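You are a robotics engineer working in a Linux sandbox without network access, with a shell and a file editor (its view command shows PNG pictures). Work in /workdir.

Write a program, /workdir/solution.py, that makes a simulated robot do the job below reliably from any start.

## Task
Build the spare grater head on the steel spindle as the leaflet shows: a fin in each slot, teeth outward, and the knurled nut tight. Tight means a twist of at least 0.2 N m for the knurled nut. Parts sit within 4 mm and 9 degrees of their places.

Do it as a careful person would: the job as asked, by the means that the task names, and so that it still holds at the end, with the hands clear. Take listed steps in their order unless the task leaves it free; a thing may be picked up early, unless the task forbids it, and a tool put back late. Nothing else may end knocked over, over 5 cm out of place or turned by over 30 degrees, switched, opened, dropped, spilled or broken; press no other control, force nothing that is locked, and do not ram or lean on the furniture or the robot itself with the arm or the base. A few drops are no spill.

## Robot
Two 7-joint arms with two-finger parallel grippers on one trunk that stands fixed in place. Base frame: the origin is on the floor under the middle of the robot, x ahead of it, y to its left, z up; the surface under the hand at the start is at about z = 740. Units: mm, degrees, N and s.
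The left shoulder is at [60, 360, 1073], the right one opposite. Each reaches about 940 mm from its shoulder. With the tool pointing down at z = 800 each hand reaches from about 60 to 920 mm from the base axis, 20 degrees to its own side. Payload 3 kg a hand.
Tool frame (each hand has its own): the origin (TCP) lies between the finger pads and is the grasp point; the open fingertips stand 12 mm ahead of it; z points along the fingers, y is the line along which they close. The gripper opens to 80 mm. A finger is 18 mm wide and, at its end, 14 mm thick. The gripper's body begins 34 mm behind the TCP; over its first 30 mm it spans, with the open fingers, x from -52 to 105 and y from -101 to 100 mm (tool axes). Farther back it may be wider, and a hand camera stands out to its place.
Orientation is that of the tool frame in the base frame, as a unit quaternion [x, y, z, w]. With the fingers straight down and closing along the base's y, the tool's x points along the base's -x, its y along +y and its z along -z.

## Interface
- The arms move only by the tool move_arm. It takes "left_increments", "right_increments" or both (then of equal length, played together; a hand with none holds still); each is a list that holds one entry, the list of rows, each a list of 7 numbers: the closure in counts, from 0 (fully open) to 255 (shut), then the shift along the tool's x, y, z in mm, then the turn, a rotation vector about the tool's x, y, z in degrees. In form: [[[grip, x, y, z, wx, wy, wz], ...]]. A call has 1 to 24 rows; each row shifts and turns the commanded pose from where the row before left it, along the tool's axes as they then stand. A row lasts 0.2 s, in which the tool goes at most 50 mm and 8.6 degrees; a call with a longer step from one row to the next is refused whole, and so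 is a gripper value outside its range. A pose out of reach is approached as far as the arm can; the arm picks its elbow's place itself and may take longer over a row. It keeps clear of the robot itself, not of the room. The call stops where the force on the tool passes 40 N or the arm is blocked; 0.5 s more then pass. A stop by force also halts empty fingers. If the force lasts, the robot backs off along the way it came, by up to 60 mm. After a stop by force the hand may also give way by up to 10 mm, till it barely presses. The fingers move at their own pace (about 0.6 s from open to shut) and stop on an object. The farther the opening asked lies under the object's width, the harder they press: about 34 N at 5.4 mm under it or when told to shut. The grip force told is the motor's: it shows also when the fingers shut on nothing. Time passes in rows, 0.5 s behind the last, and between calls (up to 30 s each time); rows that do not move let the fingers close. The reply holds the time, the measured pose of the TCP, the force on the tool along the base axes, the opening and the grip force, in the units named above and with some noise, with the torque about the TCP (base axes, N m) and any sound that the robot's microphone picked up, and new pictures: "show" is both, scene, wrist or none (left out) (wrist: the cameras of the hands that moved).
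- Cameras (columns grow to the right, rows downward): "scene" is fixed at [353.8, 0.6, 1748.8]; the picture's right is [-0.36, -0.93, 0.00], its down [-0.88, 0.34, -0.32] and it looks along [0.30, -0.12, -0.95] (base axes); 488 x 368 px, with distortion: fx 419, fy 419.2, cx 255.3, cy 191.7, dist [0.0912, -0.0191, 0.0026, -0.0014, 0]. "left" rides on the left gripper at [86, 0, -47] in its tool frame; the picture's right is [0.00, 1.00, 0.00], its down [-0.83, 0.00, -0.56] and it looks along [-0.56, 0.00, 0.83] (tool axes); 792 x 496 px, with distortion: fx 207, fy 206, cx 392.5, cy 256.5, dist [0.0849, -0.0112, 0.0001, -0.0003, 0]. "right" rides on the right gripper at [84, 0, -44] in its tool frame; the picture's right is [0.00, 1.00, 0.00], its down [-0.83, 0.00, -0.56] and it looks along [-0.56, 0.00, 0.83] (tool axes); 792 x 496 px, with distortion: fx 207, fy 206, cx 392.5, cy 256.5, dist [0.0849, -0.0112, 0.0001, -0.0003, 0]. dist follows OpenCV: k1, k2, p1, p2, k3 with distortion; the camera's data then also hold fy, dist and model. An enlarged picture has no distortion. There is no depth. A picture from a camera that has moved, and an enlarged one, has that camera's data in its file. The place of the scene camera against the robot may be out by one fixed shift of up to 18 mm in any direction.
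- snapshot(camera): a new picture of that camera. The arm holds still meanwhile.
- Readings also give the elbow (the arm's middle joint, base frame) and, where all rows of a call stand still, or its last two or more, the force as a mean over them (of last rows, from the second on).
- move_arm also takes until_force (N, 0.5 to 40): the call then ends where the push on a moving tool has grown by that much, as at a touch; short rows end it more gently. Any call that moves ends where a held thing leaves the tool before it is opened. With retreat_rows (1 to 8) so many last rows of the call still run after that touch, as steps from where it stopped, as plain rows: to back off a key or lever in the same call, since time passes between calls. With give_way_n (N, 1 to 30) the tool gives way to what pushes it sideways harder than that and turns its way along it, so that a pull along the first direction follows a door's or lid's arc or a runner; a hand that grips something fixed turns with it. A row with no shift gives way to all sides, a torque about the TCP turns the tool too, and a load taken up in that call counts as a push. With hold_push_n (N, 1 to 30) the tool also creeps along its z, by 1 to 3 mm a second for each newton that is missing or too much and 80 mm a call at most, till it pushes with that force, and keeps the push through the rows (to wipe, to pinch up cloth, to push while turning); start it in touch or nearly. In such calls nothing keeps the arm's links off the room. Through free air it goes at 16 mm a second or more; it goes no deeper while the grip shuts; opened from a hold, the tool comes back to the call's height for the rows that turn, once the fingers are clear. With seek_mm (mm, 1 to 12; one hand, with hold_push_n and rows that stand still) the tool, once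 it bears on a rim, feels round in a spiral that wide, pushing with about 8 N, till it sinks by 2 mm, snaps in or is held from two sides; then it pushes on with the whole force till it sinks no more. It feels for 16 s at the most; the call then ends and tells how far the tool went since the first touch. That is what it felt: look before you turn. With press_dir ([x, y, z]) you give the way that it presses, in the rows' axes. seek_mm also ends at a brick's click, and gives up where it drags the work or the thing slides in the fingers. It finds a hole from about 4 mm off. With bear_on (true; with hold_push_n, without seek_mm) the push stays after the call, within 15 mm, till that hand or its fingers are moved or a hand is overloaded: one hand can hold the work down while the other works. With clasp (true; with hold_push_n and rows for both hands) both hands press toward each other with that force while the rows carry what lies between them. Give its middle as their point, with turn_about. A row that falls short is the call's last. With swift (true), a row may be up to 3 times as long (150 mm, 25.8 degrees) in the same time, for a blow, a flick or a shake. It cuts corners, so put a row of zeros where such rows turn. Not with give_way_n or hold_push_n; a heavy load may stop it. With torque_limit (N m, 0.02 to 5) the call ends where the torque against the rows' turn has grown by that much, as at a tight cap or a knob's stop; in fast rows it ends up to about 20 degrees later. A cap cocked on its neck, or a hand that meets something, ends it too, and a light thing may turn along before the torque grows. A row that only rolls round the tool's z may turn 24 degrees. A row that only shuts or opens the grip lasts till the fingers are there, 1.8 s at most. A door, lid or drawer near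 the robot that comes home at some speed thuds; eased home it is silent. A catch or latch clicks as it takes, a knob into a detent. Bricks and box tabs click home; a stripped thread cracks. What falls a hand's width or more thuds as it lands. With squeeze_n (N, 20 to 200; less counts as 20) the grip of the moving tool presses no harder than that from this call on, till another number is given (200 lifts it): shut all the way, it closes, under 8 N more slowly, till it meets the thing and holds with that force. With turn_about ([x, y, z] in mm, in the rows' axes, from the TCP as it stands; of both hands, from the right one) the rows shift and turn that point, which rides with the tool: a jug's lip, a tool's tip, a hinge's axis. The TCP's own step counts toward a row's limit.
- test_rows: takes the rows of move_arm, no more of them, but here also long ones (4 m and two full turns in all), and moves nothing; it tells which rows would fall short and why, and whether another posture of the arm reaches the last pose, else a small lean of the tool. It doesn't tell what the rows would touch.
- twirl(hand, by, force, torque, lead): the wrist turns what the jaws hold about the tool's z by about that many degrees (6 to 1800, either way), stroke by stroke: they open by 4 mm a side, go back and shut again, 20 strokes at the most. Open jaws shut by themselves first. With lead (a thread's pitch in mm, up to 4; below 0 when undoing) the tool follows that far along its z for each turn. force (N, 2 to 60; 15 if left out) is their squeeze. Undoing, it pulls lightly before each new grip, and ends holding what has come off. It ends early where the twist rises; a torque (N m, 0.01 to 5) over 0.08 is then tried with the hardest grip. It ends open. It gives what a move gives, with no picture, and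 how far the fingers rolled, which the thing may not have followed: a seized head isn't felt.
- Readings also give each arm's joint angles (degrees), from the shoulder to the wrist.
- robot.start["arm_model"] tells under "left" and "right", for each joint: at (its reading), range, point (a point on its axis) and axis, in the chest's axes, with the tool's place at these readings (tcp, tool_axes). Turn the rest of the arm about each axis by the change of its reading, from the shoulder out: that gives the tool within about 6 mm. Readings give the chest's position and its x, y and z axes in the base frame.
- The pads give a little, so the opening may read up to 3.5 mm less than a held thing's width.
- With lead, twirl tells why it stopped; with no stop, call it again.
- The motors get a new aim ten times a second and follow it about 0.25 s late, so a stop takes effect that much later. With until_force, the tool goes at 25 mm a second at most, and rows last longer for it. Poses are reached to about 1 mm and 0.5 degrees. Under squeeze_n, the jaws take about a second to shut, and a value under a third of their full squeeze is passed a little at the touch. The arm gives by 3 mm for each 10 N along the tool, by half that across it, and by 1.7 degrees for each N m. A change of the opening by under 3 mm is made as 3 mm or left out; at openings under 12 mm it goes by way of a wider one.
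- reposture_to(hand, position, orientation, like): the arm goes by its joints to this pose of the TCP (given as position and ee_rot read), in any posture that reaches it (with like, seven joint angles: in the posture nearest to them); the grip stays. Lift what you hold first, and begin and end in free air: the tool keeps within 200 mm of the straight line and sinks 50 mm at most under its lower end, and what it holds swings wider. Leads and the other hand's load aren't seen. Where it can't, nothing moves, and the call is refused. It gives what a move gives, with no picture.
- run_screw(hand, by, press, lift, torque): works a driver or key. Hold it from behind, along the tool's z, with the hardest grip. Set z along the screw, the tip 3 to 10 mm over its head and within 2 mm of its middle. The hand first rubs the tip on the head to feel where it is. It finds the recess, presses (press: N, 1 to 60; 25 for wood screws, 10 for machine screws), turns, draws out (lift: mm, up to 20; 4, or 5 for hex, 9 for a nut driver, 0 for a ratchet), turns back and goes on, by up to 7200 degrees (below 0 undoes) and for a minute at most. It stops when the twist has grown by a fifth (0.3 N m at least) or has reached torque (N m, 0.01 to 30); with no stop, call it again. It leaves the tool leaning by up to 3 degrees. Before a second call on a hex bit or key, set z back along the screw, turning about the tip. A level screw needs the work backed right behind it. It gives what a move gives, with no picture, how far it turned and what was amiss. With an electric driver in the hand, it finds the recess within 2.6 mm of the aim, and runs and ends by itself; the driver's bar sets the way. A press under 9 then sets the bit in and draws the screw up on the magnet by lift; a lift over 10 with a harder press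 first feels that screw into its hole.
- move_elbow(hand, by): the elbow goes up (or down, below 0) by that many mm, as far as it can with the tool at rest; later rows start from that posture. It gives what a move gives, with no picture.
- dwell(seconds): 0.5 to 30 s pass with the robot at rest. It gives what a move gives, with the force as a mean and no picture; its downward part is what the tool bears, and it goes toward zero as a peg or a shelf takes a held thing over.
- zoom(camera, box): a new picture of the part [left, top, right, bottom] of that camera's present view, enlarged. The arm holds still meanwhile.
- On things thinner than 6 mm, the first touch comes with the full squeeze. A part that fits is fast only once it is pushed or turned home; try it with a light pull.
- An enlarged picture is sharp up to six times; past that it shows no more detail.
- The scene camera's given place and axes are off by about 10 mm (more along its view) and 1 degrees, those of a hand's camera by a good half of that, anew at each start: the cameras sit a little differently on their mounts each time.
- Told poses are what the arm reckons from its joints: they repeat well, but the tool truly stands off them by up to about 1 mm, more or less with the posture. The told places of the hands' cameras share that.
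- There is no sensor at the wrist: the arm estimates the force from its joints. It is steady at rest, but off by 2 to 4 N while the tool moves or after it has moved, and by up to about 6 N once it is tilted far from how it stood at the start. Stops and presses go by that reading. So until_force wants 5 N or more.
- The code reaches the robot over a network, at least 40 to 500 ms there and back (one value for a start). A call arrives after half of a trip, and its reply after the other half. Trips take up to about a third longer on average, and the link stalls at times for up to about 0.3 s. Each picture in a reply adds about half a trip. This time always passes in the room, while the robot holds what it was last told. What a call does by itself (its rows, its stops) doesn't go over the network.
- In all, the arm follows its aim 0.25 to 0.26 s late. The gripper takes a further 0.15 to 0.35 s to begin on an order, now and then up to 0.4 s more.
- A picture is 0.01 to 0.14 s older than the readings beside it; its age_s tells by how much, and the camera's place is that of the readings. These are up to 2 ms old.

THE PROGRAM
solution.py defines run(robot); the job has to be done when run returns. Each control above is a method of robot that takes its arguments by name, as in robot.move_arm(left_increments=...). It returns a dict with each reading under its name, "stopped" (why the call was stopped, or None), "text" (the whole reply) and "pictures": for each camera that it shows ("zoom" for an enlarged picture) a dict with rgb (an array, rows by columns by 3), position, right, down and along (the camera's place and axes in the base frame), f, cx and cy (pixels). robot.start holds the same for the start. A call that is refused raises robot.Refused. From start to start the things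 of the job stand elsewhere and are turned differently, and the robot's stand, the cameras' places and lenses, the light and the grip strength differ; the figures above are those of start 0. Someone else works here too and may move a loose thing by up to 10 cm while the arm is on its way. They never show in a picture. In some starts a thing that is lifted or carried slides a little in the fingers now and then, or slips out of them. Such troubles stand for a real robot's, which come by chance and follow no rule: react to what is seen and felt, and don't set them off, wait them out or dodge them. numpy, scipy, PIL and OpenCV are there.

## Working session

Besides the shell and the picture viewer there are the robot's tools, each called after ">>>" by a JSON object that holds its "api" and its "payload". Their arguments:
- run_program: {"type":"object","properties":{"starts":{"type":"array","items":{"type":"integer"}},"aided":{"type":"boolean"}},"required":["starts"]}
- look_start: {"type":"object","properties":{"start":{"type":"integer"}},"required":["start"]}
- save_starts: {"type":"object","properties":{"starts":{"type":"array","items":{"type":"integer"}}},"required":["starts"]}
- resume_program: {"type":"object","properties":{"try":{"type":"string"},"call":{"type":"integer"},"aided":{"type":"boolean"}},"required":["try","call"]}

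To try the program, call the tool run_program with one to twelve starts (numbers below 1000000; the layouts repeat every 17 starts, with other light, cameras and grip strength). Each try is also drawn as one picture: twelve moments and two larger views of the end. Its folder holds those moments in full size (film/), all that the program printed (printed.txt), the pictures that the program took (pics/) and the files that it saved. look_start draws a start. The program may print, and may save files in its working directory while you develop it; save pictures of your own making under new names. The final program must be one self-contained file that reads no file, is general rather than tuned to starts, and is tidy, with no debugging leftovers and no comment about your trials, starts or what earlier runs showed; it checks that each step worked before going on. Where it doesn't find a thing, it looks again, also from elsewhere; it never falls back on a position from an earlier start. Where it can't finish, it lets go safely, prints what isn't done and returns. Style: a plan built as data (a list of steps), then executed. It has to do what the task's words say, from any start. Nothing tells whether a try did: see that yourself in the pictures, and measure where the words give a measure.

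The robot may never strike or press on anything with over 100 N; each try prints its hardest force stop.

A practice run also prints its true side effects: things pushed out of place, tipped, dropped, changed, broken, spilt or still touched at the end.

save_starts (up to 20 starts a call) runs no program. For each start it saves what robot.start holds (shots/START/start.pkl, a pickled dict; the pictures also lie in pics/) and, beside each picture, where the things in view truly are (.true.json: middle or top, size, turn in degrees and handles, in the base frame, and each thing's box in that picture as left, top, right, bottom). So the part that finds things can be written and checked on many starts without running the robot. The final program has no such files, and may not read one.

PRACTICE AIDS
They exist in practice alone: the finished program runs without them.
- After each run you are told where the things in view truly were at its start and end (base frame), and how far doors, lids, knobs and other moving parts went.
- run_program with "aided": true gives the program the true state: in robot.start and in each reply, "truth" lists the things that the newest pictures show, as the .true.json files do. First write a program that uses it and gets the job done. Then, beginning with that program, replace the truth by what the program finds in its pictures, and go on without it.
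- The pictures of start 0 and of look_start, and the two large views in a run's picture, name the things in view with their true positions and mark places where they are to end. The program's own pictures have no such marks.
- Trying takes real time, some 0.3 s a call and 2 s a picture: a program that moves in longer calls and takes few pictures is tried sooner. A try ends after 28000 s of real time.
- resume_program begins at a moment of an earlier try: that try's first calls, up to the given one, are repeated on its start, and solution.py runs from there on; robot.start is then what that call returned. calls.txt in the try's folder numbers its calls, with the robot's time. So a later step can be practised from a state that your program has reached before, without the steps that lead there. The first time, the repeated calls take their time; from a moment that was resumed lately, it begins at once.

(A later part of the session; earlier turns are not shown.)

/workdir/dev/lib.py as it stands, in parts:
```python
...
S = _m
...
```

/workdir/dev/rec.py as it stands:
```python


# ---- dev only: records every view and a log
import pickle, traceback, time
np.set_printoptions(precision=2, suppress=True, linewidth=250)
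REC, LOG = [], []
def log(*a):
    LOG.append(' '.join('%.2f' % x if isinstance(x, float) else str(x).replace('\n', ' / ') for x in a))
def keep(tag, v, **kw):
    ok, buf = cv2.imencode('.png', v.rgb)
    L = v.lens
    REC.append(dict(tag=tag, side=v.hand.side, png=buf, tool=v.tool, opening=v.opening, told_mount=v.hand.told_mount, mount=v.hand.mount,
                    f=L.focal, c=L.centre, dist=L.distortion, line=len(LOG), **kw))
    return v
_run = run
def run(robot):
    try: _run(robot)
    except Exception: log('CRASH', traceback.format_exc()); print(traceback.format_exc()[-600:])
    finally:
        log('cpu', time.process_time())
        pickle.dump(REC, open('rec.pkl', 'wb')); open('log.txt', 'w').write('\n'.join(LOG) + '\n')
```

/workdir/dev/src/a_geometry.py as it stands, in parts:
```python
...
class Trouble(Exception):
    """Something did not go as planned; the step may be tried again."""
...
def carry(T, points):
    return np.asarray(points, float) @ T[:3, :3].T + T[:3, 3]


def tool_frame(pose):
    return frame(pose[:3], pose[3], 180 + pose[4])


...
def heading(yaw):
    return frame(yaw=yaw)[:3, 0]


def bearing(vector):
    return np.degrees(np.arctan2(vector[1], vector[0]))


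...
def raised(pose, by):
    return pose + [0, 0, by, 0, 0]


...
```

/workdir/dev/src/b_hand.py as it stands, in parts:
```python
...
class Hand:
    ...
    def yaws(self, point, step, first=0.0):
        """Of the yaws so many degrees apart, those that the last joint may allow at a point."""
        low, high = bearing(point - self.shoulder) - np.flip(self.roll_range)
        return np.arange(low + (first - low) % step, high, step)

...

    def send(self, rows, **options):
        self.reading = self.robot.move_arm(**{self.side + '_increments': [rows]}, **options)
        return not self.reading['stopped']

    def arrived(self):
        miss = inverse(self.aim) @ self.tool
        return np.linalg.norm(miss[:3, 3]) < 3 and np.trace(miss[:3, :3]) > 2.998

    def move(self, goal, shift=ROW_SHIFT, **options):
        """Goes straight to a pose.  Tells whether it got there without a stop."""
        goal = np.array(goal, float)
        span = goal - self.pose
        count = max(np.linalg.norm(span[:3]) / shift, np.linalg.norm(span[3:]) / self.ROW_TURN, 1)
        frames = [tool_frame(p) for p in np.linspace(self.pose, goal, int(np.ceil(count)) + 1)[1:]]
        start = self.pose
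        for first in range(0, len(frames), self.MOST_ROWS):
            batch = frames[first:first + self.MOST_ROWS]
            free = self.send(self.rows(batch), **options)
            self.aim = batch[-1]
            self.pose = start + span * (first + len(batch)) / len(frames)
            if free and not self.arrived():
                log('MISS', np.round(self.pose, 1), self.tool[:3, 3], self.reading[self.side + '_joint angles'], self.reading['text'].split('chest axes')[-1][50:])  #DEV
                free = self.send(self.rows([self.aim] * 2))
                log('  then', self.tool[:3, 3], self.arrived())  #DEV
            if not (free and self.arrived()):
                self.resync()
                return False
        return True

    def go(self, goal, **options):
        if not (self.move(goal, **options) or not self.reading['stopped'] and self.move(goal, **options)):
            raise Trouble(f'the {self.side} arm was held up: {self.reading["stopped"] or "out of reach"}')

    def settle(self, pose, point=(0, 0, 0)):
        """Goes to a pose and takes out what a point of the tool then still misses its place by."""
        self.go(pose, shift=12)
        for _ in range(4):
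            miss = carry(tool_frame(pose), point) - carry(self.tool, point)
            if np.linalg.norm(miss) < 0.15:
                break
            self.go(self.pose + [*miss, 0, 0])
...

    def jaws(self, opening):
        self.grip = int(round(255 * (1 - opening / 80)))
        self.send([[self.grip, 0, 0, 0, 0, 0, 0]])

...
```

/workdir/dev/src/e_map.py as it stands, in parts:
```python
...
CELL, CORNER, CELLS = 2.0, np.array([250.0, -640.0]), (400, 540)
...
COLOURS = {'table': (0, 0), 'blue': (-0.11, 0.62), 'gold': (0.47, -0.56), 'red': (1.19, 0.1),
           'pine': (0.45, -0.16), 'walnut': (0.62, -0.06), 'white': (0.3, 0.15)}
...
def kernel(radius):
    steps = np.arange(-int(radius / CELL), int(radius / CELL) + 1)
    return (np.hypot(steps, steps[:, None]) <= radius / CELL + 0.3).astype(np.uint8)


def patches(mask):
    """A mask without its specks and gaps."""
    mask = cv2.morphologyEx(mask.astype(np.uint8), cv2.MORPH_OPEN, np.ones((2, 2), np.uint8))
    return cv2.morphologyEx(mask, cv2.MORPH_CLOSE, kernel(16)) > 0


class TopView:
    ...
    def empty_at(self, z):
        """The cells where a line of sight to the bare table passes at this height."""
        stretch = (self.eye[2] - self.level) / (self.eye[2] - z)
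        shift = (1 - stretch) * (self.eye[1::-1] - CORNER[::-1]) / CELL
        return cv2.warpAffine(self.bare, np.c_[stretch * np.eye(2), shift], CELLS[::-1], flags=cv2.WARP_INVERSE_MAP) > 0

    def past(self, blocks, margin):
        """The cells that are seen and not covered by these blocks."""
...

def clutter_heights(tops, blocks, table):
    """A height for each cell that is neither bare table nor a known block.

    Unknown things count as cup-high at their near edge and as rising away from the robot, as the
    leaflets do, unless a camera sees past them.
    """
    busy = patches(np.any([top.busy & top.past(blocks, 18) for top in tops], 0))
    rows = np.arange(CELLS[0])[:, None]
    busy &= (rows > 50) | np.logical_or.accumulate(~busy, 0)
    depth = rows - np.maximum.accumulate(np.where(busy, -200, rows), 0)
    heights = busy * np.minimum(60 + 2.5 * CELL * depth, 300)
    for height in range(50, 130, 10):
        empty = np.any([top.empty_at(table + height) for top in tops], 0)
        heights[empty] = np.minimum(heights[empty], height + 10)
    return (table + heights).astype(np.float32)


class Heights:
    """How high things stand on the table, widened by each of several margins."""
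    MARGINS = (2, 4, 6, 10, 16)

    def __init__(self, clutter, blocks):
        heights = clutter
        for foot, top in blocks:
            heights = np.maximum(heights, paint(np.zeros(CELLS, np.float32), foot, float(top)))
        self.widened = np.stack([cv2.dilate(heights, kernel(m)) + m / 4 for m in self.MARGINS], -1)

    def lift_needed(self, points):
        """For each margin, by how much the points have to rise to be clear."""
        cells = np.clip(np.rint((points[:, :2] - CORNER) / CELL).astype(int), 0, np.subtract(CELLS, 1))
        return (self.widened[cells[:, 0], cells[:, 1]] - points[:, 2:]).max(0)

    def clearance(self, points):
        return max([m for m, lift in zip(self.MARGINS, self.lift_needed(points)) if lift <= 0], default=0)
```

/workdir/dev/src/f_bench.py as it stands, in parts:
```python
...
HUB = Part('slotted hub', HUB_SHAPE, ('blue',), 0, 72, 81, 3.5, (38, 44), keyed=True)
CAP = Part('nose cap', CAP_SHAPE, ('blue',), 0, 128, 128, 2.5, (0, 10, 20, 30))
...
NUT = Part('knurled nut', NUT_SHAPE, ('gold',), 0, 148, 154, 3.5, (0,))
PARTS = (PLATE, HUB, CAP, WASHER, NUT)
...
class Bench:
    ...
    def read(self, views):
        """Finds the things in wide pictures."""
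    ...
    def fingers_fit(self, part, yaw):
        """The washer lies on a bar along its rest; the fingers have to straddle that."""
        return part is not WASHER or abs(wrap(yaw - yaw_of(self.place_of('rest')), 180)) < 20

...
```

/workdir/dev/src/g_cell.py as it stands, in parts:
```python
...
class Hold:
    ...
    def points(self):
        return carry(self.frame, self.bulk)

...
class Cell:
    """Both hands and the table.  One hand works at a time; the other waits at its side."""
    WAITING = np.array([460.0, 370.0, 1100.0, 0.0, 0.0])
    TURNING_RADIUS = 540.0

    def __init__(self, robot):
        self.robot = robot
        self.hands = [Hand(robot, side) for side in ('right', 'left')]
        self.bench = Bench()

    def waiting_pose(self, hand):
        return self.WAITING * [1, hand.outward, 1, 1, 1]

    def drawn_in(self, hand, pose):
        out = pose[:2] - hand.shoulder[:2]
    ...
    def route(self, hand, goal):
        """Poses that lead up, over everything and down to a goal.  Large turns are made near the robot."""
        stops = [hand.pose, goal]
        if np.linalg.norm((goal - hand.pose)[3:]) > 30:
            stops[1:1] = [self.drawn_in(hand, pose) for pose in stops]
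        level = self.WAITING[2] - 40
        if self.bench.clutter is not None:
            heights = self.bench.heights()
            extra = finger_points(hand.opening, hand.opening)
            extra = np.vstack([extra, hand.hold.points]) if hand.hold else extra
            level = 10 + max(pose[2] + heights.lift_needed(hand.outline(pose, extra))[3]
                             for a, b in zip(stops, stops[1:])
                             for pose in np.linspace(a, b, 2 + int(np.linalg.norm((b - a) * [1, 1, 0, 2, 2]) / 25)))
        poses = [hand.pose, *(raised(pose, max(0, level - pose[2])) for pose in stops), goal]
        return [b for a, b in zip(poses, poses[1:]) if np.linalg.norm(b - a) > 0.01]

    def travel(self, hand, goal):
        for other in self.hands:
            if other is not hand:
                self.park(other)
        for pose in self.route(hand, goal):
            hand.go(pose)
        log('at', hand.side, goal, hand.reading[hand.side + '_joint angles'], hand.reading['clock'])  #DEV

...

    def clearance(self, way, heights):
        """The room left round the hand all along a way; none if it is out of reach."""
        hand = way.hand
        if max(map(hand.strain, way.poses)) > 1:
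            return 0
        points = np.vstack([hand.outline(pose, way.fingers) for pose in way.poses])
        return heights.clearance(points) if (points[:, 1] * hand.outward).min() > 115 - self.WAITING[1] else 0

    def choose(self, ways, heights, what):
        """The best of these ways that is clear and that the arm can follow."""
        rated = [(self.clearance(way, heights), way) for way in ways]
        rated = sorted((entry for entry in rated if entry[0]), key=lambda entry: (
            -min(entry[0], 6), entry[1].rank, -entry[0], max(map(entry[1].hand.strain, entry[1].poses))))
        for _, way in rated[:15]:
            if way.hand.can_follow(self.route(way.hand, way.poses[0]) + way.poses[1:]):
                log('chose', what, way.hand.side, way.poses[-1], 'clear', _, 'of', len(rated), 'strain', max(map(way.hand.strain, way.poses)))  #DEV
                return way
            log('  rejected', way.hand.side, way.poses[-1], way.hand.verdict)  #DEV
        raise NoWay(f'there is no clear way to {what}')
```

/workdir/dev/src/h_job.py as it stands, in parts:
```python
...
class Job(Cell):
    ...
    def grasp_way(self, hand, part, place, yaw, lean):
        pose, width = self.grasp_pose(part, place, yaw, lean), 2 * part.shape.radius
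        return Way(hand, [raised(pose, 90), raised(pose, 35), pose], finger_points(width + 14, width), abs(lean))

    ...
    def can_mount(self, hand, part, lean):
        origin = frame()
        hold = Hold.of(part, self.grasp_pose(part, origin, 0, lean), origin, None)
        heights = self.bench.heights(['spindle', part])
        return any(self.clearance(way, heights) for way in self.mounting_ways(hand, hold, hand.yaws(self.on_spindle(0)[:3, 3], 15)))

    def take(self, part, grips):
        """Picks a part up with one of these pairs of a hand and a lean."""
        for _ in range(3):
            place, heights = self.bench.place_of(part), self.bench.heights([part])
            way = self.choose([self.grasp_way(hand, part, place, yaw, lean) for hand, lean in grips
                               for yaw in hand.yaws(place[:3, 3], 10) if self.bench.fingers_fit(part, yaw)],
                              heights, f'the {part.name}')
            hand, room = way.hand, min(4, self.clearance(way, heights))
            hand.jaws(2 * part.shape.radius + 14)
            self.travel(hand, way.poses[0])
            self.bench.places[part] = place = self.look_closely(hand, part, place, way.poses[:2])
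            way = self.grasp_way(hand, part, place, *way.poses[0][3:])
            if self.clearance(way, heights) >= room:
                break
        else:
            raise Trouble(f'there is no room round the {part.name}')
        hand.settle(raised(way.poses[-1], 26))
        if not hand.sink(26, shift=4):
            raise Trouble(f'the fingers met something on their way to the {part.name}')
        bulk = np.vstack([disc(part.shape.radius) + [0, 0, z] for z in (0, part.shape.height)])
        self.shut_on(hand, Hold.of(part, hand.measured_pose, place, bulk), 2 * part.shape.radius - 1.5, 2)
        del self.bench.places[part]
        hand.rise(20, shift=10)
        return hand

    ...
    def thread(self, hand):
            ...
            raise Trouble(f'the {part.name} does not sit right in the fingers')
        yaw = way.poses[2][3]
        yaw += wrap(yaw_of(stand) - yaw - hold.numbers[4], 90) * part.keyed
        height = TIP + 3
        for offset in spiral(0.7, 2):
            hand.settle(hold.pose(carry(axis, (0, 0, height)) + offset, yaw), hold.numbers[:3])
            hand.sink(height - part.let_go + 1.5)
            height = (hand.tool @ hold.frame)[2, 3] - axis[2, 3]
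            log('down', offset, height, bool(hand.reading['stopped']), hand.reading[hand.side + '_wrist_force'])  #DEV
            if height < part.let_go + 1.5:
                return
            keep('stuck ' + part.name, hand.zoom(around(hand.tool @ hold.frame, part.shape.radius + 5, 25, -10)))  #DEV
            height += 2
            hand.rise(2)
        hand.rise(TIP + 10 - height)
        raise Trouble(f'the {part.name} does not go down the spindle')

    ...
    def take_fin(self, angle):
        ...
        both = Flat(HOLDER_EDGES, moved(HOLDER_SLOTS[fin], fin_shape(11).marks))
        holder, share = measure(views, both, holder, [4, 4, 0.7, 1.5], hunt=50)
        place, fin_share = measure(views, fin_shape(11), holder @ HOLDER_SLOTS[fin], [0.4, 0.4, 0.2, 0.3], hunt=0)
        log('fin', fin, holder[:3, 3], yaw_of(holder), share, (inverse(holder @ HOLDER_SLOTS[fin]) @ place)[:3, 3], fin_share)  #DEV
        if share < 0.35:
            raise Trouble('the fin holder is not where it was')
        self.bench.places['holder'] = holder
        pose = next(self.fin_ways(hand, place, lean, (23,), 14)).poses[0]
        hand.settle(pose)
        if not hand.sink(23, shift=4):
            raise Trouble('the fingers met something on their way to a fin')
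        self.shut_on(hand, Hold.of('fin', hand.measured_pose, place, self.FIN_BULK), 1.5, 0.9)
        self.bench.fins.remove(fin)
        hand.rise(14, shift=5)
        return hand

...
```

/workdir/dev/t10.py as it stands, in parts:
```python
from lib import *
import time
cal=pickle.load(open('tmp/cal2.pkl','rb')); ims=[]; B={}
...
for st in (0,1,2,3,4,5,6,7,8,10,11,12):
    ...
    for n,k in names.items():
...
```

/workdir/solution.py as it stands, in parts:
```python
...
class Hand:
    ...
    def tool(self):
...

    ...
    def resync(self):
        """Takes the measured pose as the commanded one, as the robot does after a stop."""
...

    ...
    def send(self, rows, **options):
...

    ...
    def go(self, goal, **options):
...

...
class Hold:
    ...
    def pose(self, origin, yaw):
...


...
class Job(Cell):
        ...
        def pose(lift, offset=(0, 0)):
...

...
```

```bash
cd /workdir; cat dev/src/*.py dev/rec.py > solution.py; cat >> solution.py <<'E'
def _run(robot):
    h = Hand(robot, 'right')
    def say(t):
        r = h.reading; log(t, r['clock'], h.tool[:3, 3], r['right_joint angles'], r['right_elbow'], r['stopped'], {k: v for k, v in r.items() if k not in robot.start}, r['text'].split('chest axes')[-1][50:])
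    h.go([520, -200, 1060, 0, 0]); say('a')
    h.send([[0, -40, 0, 0, 0, 0, 0]] * 12); say('far')
    h.send([[0, 40, 0, 0, 0, 0, 0]] * 2); say('back'); h.resync()
    h.go([520, -200, 1060, 0, 0]); say('a')
    h.reading = robot.move_elbow(hand='right', by=-30); say('elbow down')
    h.go([480, -100, 1060, 0, 0]); say('b')
    h.reading = robot.move_elbow(hand='right', by=200); say('elbow up')
    h.reading = robot.move_elbow(hand='right', by=200); say('elbow up')
    h.go([460, -370, 1100, 0, 0]); say('park')
    h.reading = robot.move_elbow(hand='right', by=200); say('elbow up')
    h.go([650, -100, 960, 0, 0]); say('c')
    h.reading = robot.move_elbow(hand='right', by=200); say('elbow up')
    h.send([[0, 0, 0, 0, 0, 0, 24]] * 8); say('roll'); h.resync(); h.pose[3] -= 360 * (h.pose[3] > 0)
    h.go([650, -100, 960, 0, 0]); say('c')
    p = np.array([650, -100, 960, 0, 0.])
    for d in ([.2, 0, 0], [.2, 0, 0], [.2, 0, 0], [.2, 0, 0], [.2, 0, 0], [0, 0, -2], [0, 0, -2], [0, 0, -2], [0, 0, -2], [0, .3, 0], [0, .3, 0], [0, .3, 0], [0, .3, 0], [0, 0, -2], [0, 0, -2], [0, 0, -2], [0, 0, 2], [0, 0, 2], [0, 0, 2], [0, 0, -2], [0, 0, -2]):
        p = p + [*d, 0, 0]; h.go(p); log(d, h.measured_pose - p)
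E
```

```text
(no output)
```

>>> {"api": "run_program", "payload": {"starts": [1], "aided": true}}

```text
start 1: the program ran to its end; ended at 55 s after 36 calls; force stops 0; side effects: none; picture: runs/016_start1/film.png
truly, at the start (base frame, mm): brass back plate middle [606.0, 74.0, 760.0], turned 10.0 degrees; slotted hub middle [699.0, -168.0, 747.0], turned 116.0 degrees; toothed fin middle [528.0, -59.0, 772.0], turned 178.0 degrees; toothed fin middle [527.0, -97.0, 772.0], turned 178.0 degrees; toothed fin middle [526.0, -135.0, 772.0], turned 178.0 degrees; toothed fin middle [525.0, -173.0, 772.0], turned 178.0 degrees; toothed fin middle [524.0, -211.0, 772.0], turned 178.0 degrees; toothed fin middle [523.0, -249.0, 772.0], turned 178.0 degrees; toothed fin middle [522.0, -287.0, 772.0], turned 178.0 degrees; toothed fin middle [521.0, -325.0, 772.0], turned 178.0 degrees; nose cap middle [398.0, -33.0, 749.0], turned -46.0 degrees; fibre washer middle [532.0, 61.0, 759.0], turned 10.0 degrees; knurled nut middle [683.0, -246.0, 750.0], turned -114.0 degrees; perforated sleeve middle [545.0, 235.0, 769.0], turned 0.0 degrees; washer rest middle [571.0, 68.0, 749.0], turned -80.0 degrees; steel spindle middle [635.0, -95.0, 825.0], turned -90.0 degrees
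truly, at the end (base frame, mm): brass back plate middle [606.0, 74.0, 760.0], turned 10.0 degrees; slotted hub middle [699.0, -168.0, 747.0], turned 116.0 degrees; toothed fin middle [528.0, -59.0, 772.0], turned 178.0 degrees; toothed fin middle [527.0, -97.0, 772.0], turned 178.0 degrees; toothed fin middle [526.0, -135.0, 772.0], turned 178.0 degrees; toothed fin middle [525.0, -173.0, 772.0], turned 178.0 degrees; toothed fin middle [524.0, -211.0, 772.0], turned 178.0 degrees; toothed fin middle [523.0, -249.0, 772.0], turned 178.0 degrees; toothed fin middle [522.0, -287.0, 772.0], turned 178.0 degrees; toothed fin middle [521.0, -325.0, 772.0], turned 178.0 degrees; nose cap middle [398.0, -33.0, 749.0], turned -46.0 degrees; fibre washer middle [532.0, 61.0, 759.0], turned 10.0 degrees; knurled nut middle [683.0, -246.0, 750.0], turned -114.0 degrees; steel spindle middle [635.0, -95.0, 825.0], turned -90.0 degrees; fin holder middle [531.0, -193.0, 747.0], turned -92.0 degrees; washer rest middle [571.0, 68.0, 749.0], turned -80.0 degrees
```

```bash
cd /workdir; cut -c1-520 runs/016_start1/log.txt
```

```text
a 2.50 [ 519.7 -200.4 1059.9] [2.9, -10.0, 15.7, 131.3, 3.1, 58.3, 16.7] [82.1, -337.0, 1397.9] None {"right joints allow a turn about the tool's z of": [100.0, -230.0]} 0]]
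far 5.80 [ 824.7 -200.4 1060.3] [8.8, 59.0, 10.1, 28.4, -8.7, 92.8, 13.6] [367.0, -298.2, 1166.1] None {'right hand out of reach, approached as far as the arm can': 'row 8 (row 8: the arm is stretched; short by 16.0 mm and 0.0 degrees)', "right joints allow a turn about the tool's z of": [110.0, -220.0]} 0]]
back 7.50 [ 743.6 -200.5 1058.4] [3.9, 29.0, 12.2, 80.3, -6.3, 71.3, 16.6] [282.0, -328.0, 1310.1] None {"right joints allow a turn about the tool's z of": [110.0, -240.0]} 3, -0.0002, 1.0]]
a 10.00 [ 521.9 -199.6 1061.2] [3.9, -9.6, 14.7, 130.7, 2.8, 58.6, 17.0] [84.2, -337.0, 1397.9] None {"right joints allow a turn about the tool's z of": [100.0, -230.0]} 0.0, 1.0]]
elbow down 12.30 [ 521.9 -199.3 1061.5] [-53.9, -26.4, 67.3, 129.4, 27.1, 64.1, -1.5] [56.0, -225.0, 1370.0] None {} 001, 1.0]]
MISS [ 480. -100. 1060.    0.    0.] [ 481.4 -100.8 1062.6] [-47.2, -30.8, 71.3, 127.9, 32.0, 66.5, 7.4] 0]]
  then [ 481.4 -100.8 1062.5] True
b 15.60 [ 481.4 -100.8 1062.5] [-47.2, -30.8, 71.4, 127.8, 31.9, 66.5, 7.5] [23.0, -204.9, 1357.9] None {'left_mean force': [-0.59, 0.24, -0.39], 'right_mean force': [-0.85, 1.17, -0.3], "right joints allow a turn about the tool's z of": [120.0, -230.0]} 0]]
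elbow up 17.30 [ 481.6 -101.  1062.2] [-19.4, -12.9, 48.9, 129.4, 11.2, 59.7, 23.1] [64.1, -295.9, 1392.8] None {'right hand out of reach, approached as far as the arm can': 'row 1'} 1, -0.0002, 1.0]]
elbow up 18.30 [ 481.3 -100.5 1062.2] [-19.4, -12.9, 49.0, 129.4, 11.2, 59.7, 23.1] [64.0, -294.9, 1393.1] None {'right hand out of reach, approached as far as the arm can': 'row 1'} 0]]
park 20.60 [ 461.1 -371.1 1101.5] [-23.6, -28.9, 19.6, 141.3, 10.3, 66.5, -10.3] [-6.1, -301.1, 1387.0] None {"right joints allow a turn about the tool's z of": [180.0, -260.0]} 0, -0.0001, 1.0]]
elbow up 22.10 [ 461.2 -371.4 1101.3] [-4.4, -27.1, 2.5, 141.5, 1.2, 65.6, -2.6] [-9.9, -351.0, 1392.0] None {'right hand out of reach, approached as far as the arm can': 'row 1'} 001, 1.0]]
c 25.30 [ 650.8 -100.1  962.4] [9.5, 23.8, 15.8, 103.4, -7.9, 53.8, 28.7] [254.1, -305.0, 1330.0] None {"right joints allow a turn about the tool's z of": [100.0, -260.0]} 0]]
elbow up 26.30 [ 650.8 -100.2  962.4] [9.5, 23.8, 15.8, 103.4, -7.9, 53.8, 28.7] [254.1, -305.0, 1330.0] None {'right hand out of reach, approached as far as the arm can': 'row 1'} 0]]
roll 29.70 [651.1 -98.7 961.4] [76.8, 43.8, -64.8, 100.7, 43.9, 65.0, 118.6] [187.9, -139.0, 1277.1] None {'right hand out of reach, approached as far as the arm can': 'row 6 (row 6: the arm would meet the other arm; short by 0.0 mm and 23.0 degrees)', "right joints allow a turn about the tool's z of": [0.0, -350.0]} 001, 1.0]]
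c 33.70 [ 649.6 -100.6  960.6] [62.8, 30.8, -44.7, 102.7, 25.2, 57.1, 8.2] [209.0, -198.0, 1314.0] None {"right joints allow a turn about the tool's z of": [110.0, -230.0]} 0]]
[0.2, 0, 0] [-0.8  -0.3   0.5  -0.34  0.11]
[0.2, 0, 0] [ 0.1  -0.6   0.4  -0.34  0.11]
[0.2, 0, 0] [-0.1  -0.5   0.5  -0.34  0.11]
[0.2, 0, 0] [-0.3  -0.5   0.5  -0.34  0.11]
[0.2, 0, 0] [-0.5  -0.5   0.5  -0.34  0.11]
[0, 0, -2] [-0.7  -0.6   0.2  -0.34  0.11]
[0, 0, -2] [-0.7  -0.5   0.5  -0.34  0.11]
[0, 0, -2] [-0.7  -0.4   0.2  -0.34  0.11]
[0, 0, -2] [-0.5  -0.6   0.6  -0.34  0.11]
[0, 0.3, 0] [-0.4  -0.9   0.8  -0.46  0.11]
[0, 0.3, 0] [-0.4  -0.1   0.6  -0.46  0.11]
[0, 0.3, 0] [-0.3  -0.4   0.7  -0.34  0.11]
[0, 0.3, 0] [-0.3  -0.7   0.7  -0.34  0.11]
[0, 0, -2] [-0.2  -0.6   0.2  -0.46  0.11]
[0, 0, -2] [-0.5  -0.5   0.3  -0.46  0.11]
[0, 0, -2] [-0.3  -0.4   0.1  -0.46  0.11]
[0, 0, 2] [-0.4  -0.4   0.4  -0.34  0.11]
[0, 0, 2] [-0.4  -0.6   0.3  -0.34  0.11]
[0, 0, 2] [-0.4  -0.4   0.2  -0.34  0.11]
[0, 0, -2] [-0.3  -0.4   0.   -0.46  0.11]
[0, 0, -2] [-0.7  -0.7   0.2  -0.46  0.11]
cpu 0.77
```

```bash
cd /workdir; export OMP_NUM_THREADS=1
python3 - <<'E'
p='dev/src/b_hand.py'; s=open(p).read()
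a=s.index("    def send(self"); b=s.index("    def jaws(self")
s=s[:a]+'''    def send(self, rows, **options):
        """Plays rows.  Tells what cut them short, if anything did."""
        self.reading = self.robot.move_arm(**{self.side + '_increments': [rows]}, **options)
        return self.reading['stopped'] or next((key for key in self.reading if 'out of reach' in key), None)

    def move(self, goal, shift=ROW_SHIFT, **options):
        """Goes straight to a pose.  Tells what cut the way short, if anything did."""
        span = goal - self.pose
        count = max(np.linalg.norm(span[:3]) / shift, np.linalg.norm(span[3:]) / self.ROW_TURN, 1)
        poses = np.linspace(self.pose, goal, int(np.ceil(count)) + 1)[1:]
        for first in range(0, len(poses), self.MOST_ROWS):
            batch = poses[first:first + self.MOST_ROWS]
            hindrance = self.send(self.rows([tool_frame(pose) for pose in batch]), **options)
            if hindrance:
                return hindrance
            self.aim, self.pose = tool_frame(batch[-1]), batch[-1]
        return None

    def go(self, goal, shift=ROW_SHIFT):
        hindrance = self.move(goal, shift)
        if hindrance:
            self.resync()
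            raise Trouble(f'the {self.side} arm was held up ({hindrance})')

    def settle(self, pose, point=(0, 0, 0), swing=1.5):
        """Brings a point of the tool to where this pose has it.

        The joints stick on very short moves, so each correction comes in anew from above and aside.
        """
        aim = pose
        for _ in range(4):
            self.go(aim + [0, swing, 3, 0, 0], shift=12)
            self.go(aim, shift=1.5)
            miss = carry(tool_frame(pose), point) - carry(self.tool, point)
            log('   settle', miss)  #DEV
            if np.hypot(*miss[:2]) < 0.25:
                break
            aim = aim + [*miss, 0, 0]

    def sink(self, by, shift=2.0):
        """Goes down by so much, or till it touches something.  Tells whether it went all the way."""
        hindrance = self.move(raised(self.pose, -by), shift, until_force=6)
        if hindrance:
            self.pose = raised(self.pose, self.tool[2, 3] - self.pose[2])
            self.aim = tool_frame(self.pose)
        return not hindrance

    def rise(self, by, shift=ROW_SHIFT):
        self.go(raised(self.pose, by), shift)

    def raise_elbow(self):
        """Lifts the elbow if it has drifted to one side."""
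        aside = heading(bearing(self.pose[:3] - self.shoulder) + 90) @ (self.reading[self.side + '_elbow'] - self.shoulder)
        if abs(aside) > 50:
            self.reading = self.robot.move_elbow(hand=self.side, by=200)
            self.resync()
            log('elbow', aside, heading(bearing(self.pose[:3] - self.shoulder) + 90) @ (self.reading[self.side + '_elbow'] - self.shoulder))  #DEV

'''+s[b:]
open(p,'w').write(s)

p='dev/src/g_cell.py'; s=open(p).read()
a=s.index("    def travel(self"); b=s.index("    def clearance(self")
s=s[:a]+'''    def follow(self, hand, goal):
        for leg, pose in enumerate(self.route(hand, goal)):
            if leg:
                hand.raise_elbow()
            hand.go(pose)

    def park(self, hand):
        if np.linalg.norm(hand.pose - self.WAITING[hand.side]) > 10:
            self.follow(hand, self.WAITING[hand.side])

    def other(self, hand):
        return self.hands[hand is self.hands[0]]

    def travel(self, hand, goal):
        self.park(self.other(hand))
        self.follow(hand, goal)
        log('at', hand.side, goal, hand.reading[hand.side + '_joint angles'], hand.reading['clock'])  #DEV

'''+s[b:]
s=s.replace("    WAITING = np.array([460.0, 370.0, 1100.0, 0.0, 0.0])\n","    WAITING = {'right': np.array([470.0, -330, 1100, 0, 0]), 'left': np.array([470.0, 370, 1100, 0, 0])}\n")
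s=s.replace('''    def waiting_pose(self, hand):
        return self.WAITING * [1, hand.outward, 1, 1, 1]

''','')
s=s.replace("level = self.WAITING[2] - 40","level = 1060")
s=s.replace("        return heights.clearance(points) if (points[:, 1] * hand.outward).min() > 115 - self.WAITING[1] else 0",
"        apart = (points[:, 1] - self.WAITING[self.other(hand).side][1]) * hand.outward\n        return heights.clearance(points) if apart.min() > 115 else 0")
s=s.replace("        for _, way in rated[:15]:\n","        for _, way in rated[:15]:\n            self.park(self.other(way.hand))\n")
open(p,'w').write(s)

p='dev/src/e_map.py'; s=open(p).read()
a=s.index('def clutter_heights'); b=s.index('class Heights')
s=s[:a]+'''def clutter_heights(tops, blocks, table):
    """A height for each cell that is neither bare table nor a known block.

    Things count as rising away from the robot as the leaflets do, unless a camera sees past them.
    All but the leaflets, which are large and white, count as a cup's height taller.
    """
    seen = [top.past(blocks, 18) for top in tops]
    busy = patches(np.any([top.busy & s for top, s in zip(tops, seen)], 0))
    white = patches(np.any([(top.colour == list(COLOURS).index('white')) & s for top, s in zip(tops, seen)], 0))
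    _, labels, sizes, _ = cv2.connectedComponentsWithStats(white.astype(np.uint8))
    paper = white & (sizes[labels, cv2.CC_STAT_AREA] > 4000)
    extra = np.where(cv2.dilate(paper.astype(np.uint8), kernel(16)), 4, 60)
    rows = np.arange(CELLS[0])[:, None]
    busy &= (rows > 50) | np.logical_or.accumulate(~busy, 0)
    depth = CELL * (rows - np.maximum.accumulate(np.where(busy, -200, rows), 0))
    heights = busy * np.minimum(extra + 1.75 * depth, 300)
    for height in range(10, 130, 10):
        empty = np.any([top.empty_at(table + height) for top in tops], 0)
        heights[empty] = np.minimum(heights, np.maximum(extra, height))[empty]
    return (table + heights).astype(np.float32)


'''+s[b:]
open(p,'w').write(s)
p='dev/src/h_job.py'; s=open(p).read()
s=s.replace("            log('down', offset, height,","            log('down', offset, (hand.tool @ hold.frame - axis)[:2, 3], height,")
s=s.replace("hand.settle(raised(way.poses[-1], 26))","hand.go(raised(way.poses[-1], 26), shift=12)").replace("        hand.settle(pose)\n","        hand.settle(pose)\n")
open(p,'w').write(s)
E
python3 dev/t10.py > /dev/null
cat > dev/t13.py <<'E'
from lib import *
S.log=lambda *a:None
B=pickle.load(open('tmp/bench.pkl','rb'))
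class R:
    def __init__(s,st): s.start=pickle.load(open(f'shots/{st}/start.pkl','rb'))
for st,(cl,pl) in B.items():
    j=Job(R(st)); b=j.bench; b.clutter=cl; P={p.name:p for p in PARTS}; b.places={P.get(k,k):v for k,v in pl.items()}
    o=f'{st:2d}'
    def best(part,grips):
        H=b.heights([part]); r=[(j.clearance(j.grasp_way(h,part,b.places[part],y,l),H),-abs(l),h.side[0],round(y),l) for h,l in grips for y in h.yaws(b.places[part][:3,3],10) if b.fingers_fit(part,y)]
        m=max(r,key=lambda e:(min(e[0],6),e[1],e[0])) if r else (0,)*5
        return '%2d %s%d/%d n%d'%(m[0],*m[2:],sum(e[0]>0 for e in r)) if m[0] else '--'
    anyg=list(product(j.hands,range(-20,41,10)))
    early={p:best(p,anyg) for p in (HUB,CAP,NUT)}
    for part in PARTS:
        if part is CAP: b.filled=[1]; b.fins=[]
        r=best(part,[(h,l) for h in j.hands for l in part.leans if j.can_mount(h,part,l)])
        o+=' | '+r
        if r=='--' or int(r[:2])<6: o+=' [any %s; early %s]'%(best(part,anyg),early.get(part))
        b.mounted.append(part); del b.places[part]
    print(o)
E
python3 dev/t13.py
```

```text
 0 | 16 r160/38 n31 | 10 r-20/38 n54 | -- [any --; early  4 l-10/-20 n2] | 10 r170/10 n11 | 10 r-20/0 n5
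 1 | 16 r-30/38 n85 | -- [any 10 r-10/0 n15; early 10 r-20/0 n26] | 10 r-60/0 n249 | 16 r0/0 n36 | 10 r-40/0 n16
 2 | 16 r210/38 n17 | 10 r-110/38 n26 | 10 r-20/0 n26 | 16 r-20/0 n41 | 10 r-100/0 n32
 3 |  6 l160/38 n5 | 10 r-110/38 n19 | 10 r-20/0 n21 | 16 r170/10 n22 | 10 r-80/0 n31
 4 | 16 r140/38 n27 | 10 r-90/38 n55 | 10 r-10/0 n5 |  4 r170/30 n1 [any 10 r170/40 n2; early None] | 10 r-100/0 n31
 5 | 16 l-130/38 n18 | 10 r-110/38 n61 | 10 r10/0 n55 | 16 r-10/0 n42 | 10 r-70/0 n64
 6 | 16 r210/38 n24 | 10 r-60/38 n53 | 10 l170/10 n7 | 16 l-20/0 n30 | 10 r-100/0 n32
 7 | 16 r190/38 n19 | 10 r-110/38 n59 | 10 r-40/0 n42 | -- [any --; early None] | 10 r-100/0 n32
 8 | 16 r140/38 n29 | 10 r-100/38 n49 | 10 r-100/0 n127 | 16 r-30/0 n48 |  2 r10/0 n1 [any  2 r10/0 n1; early  6 r-10/0 n8]
10 | 16 r220/38 n33 | 10 r-90/38 n24 | 10 r-60/0 n249 | 10 r-20/0 n27 |  6 r-40/0 n18
11 | 16 r-40/38 n66 |  6 l130/38 n10 | 10 r-40/0 n18 | 16 r10/0 n52 | 10 r-110/0 n32
12 | 16 r140/38 n34 | 10 r130/38 n28 | 10 r-80/0 n124 | 16 r-30/0 n56 | -- [any  4 r40/-20 n1; early  6 r-20/0 n15]
```

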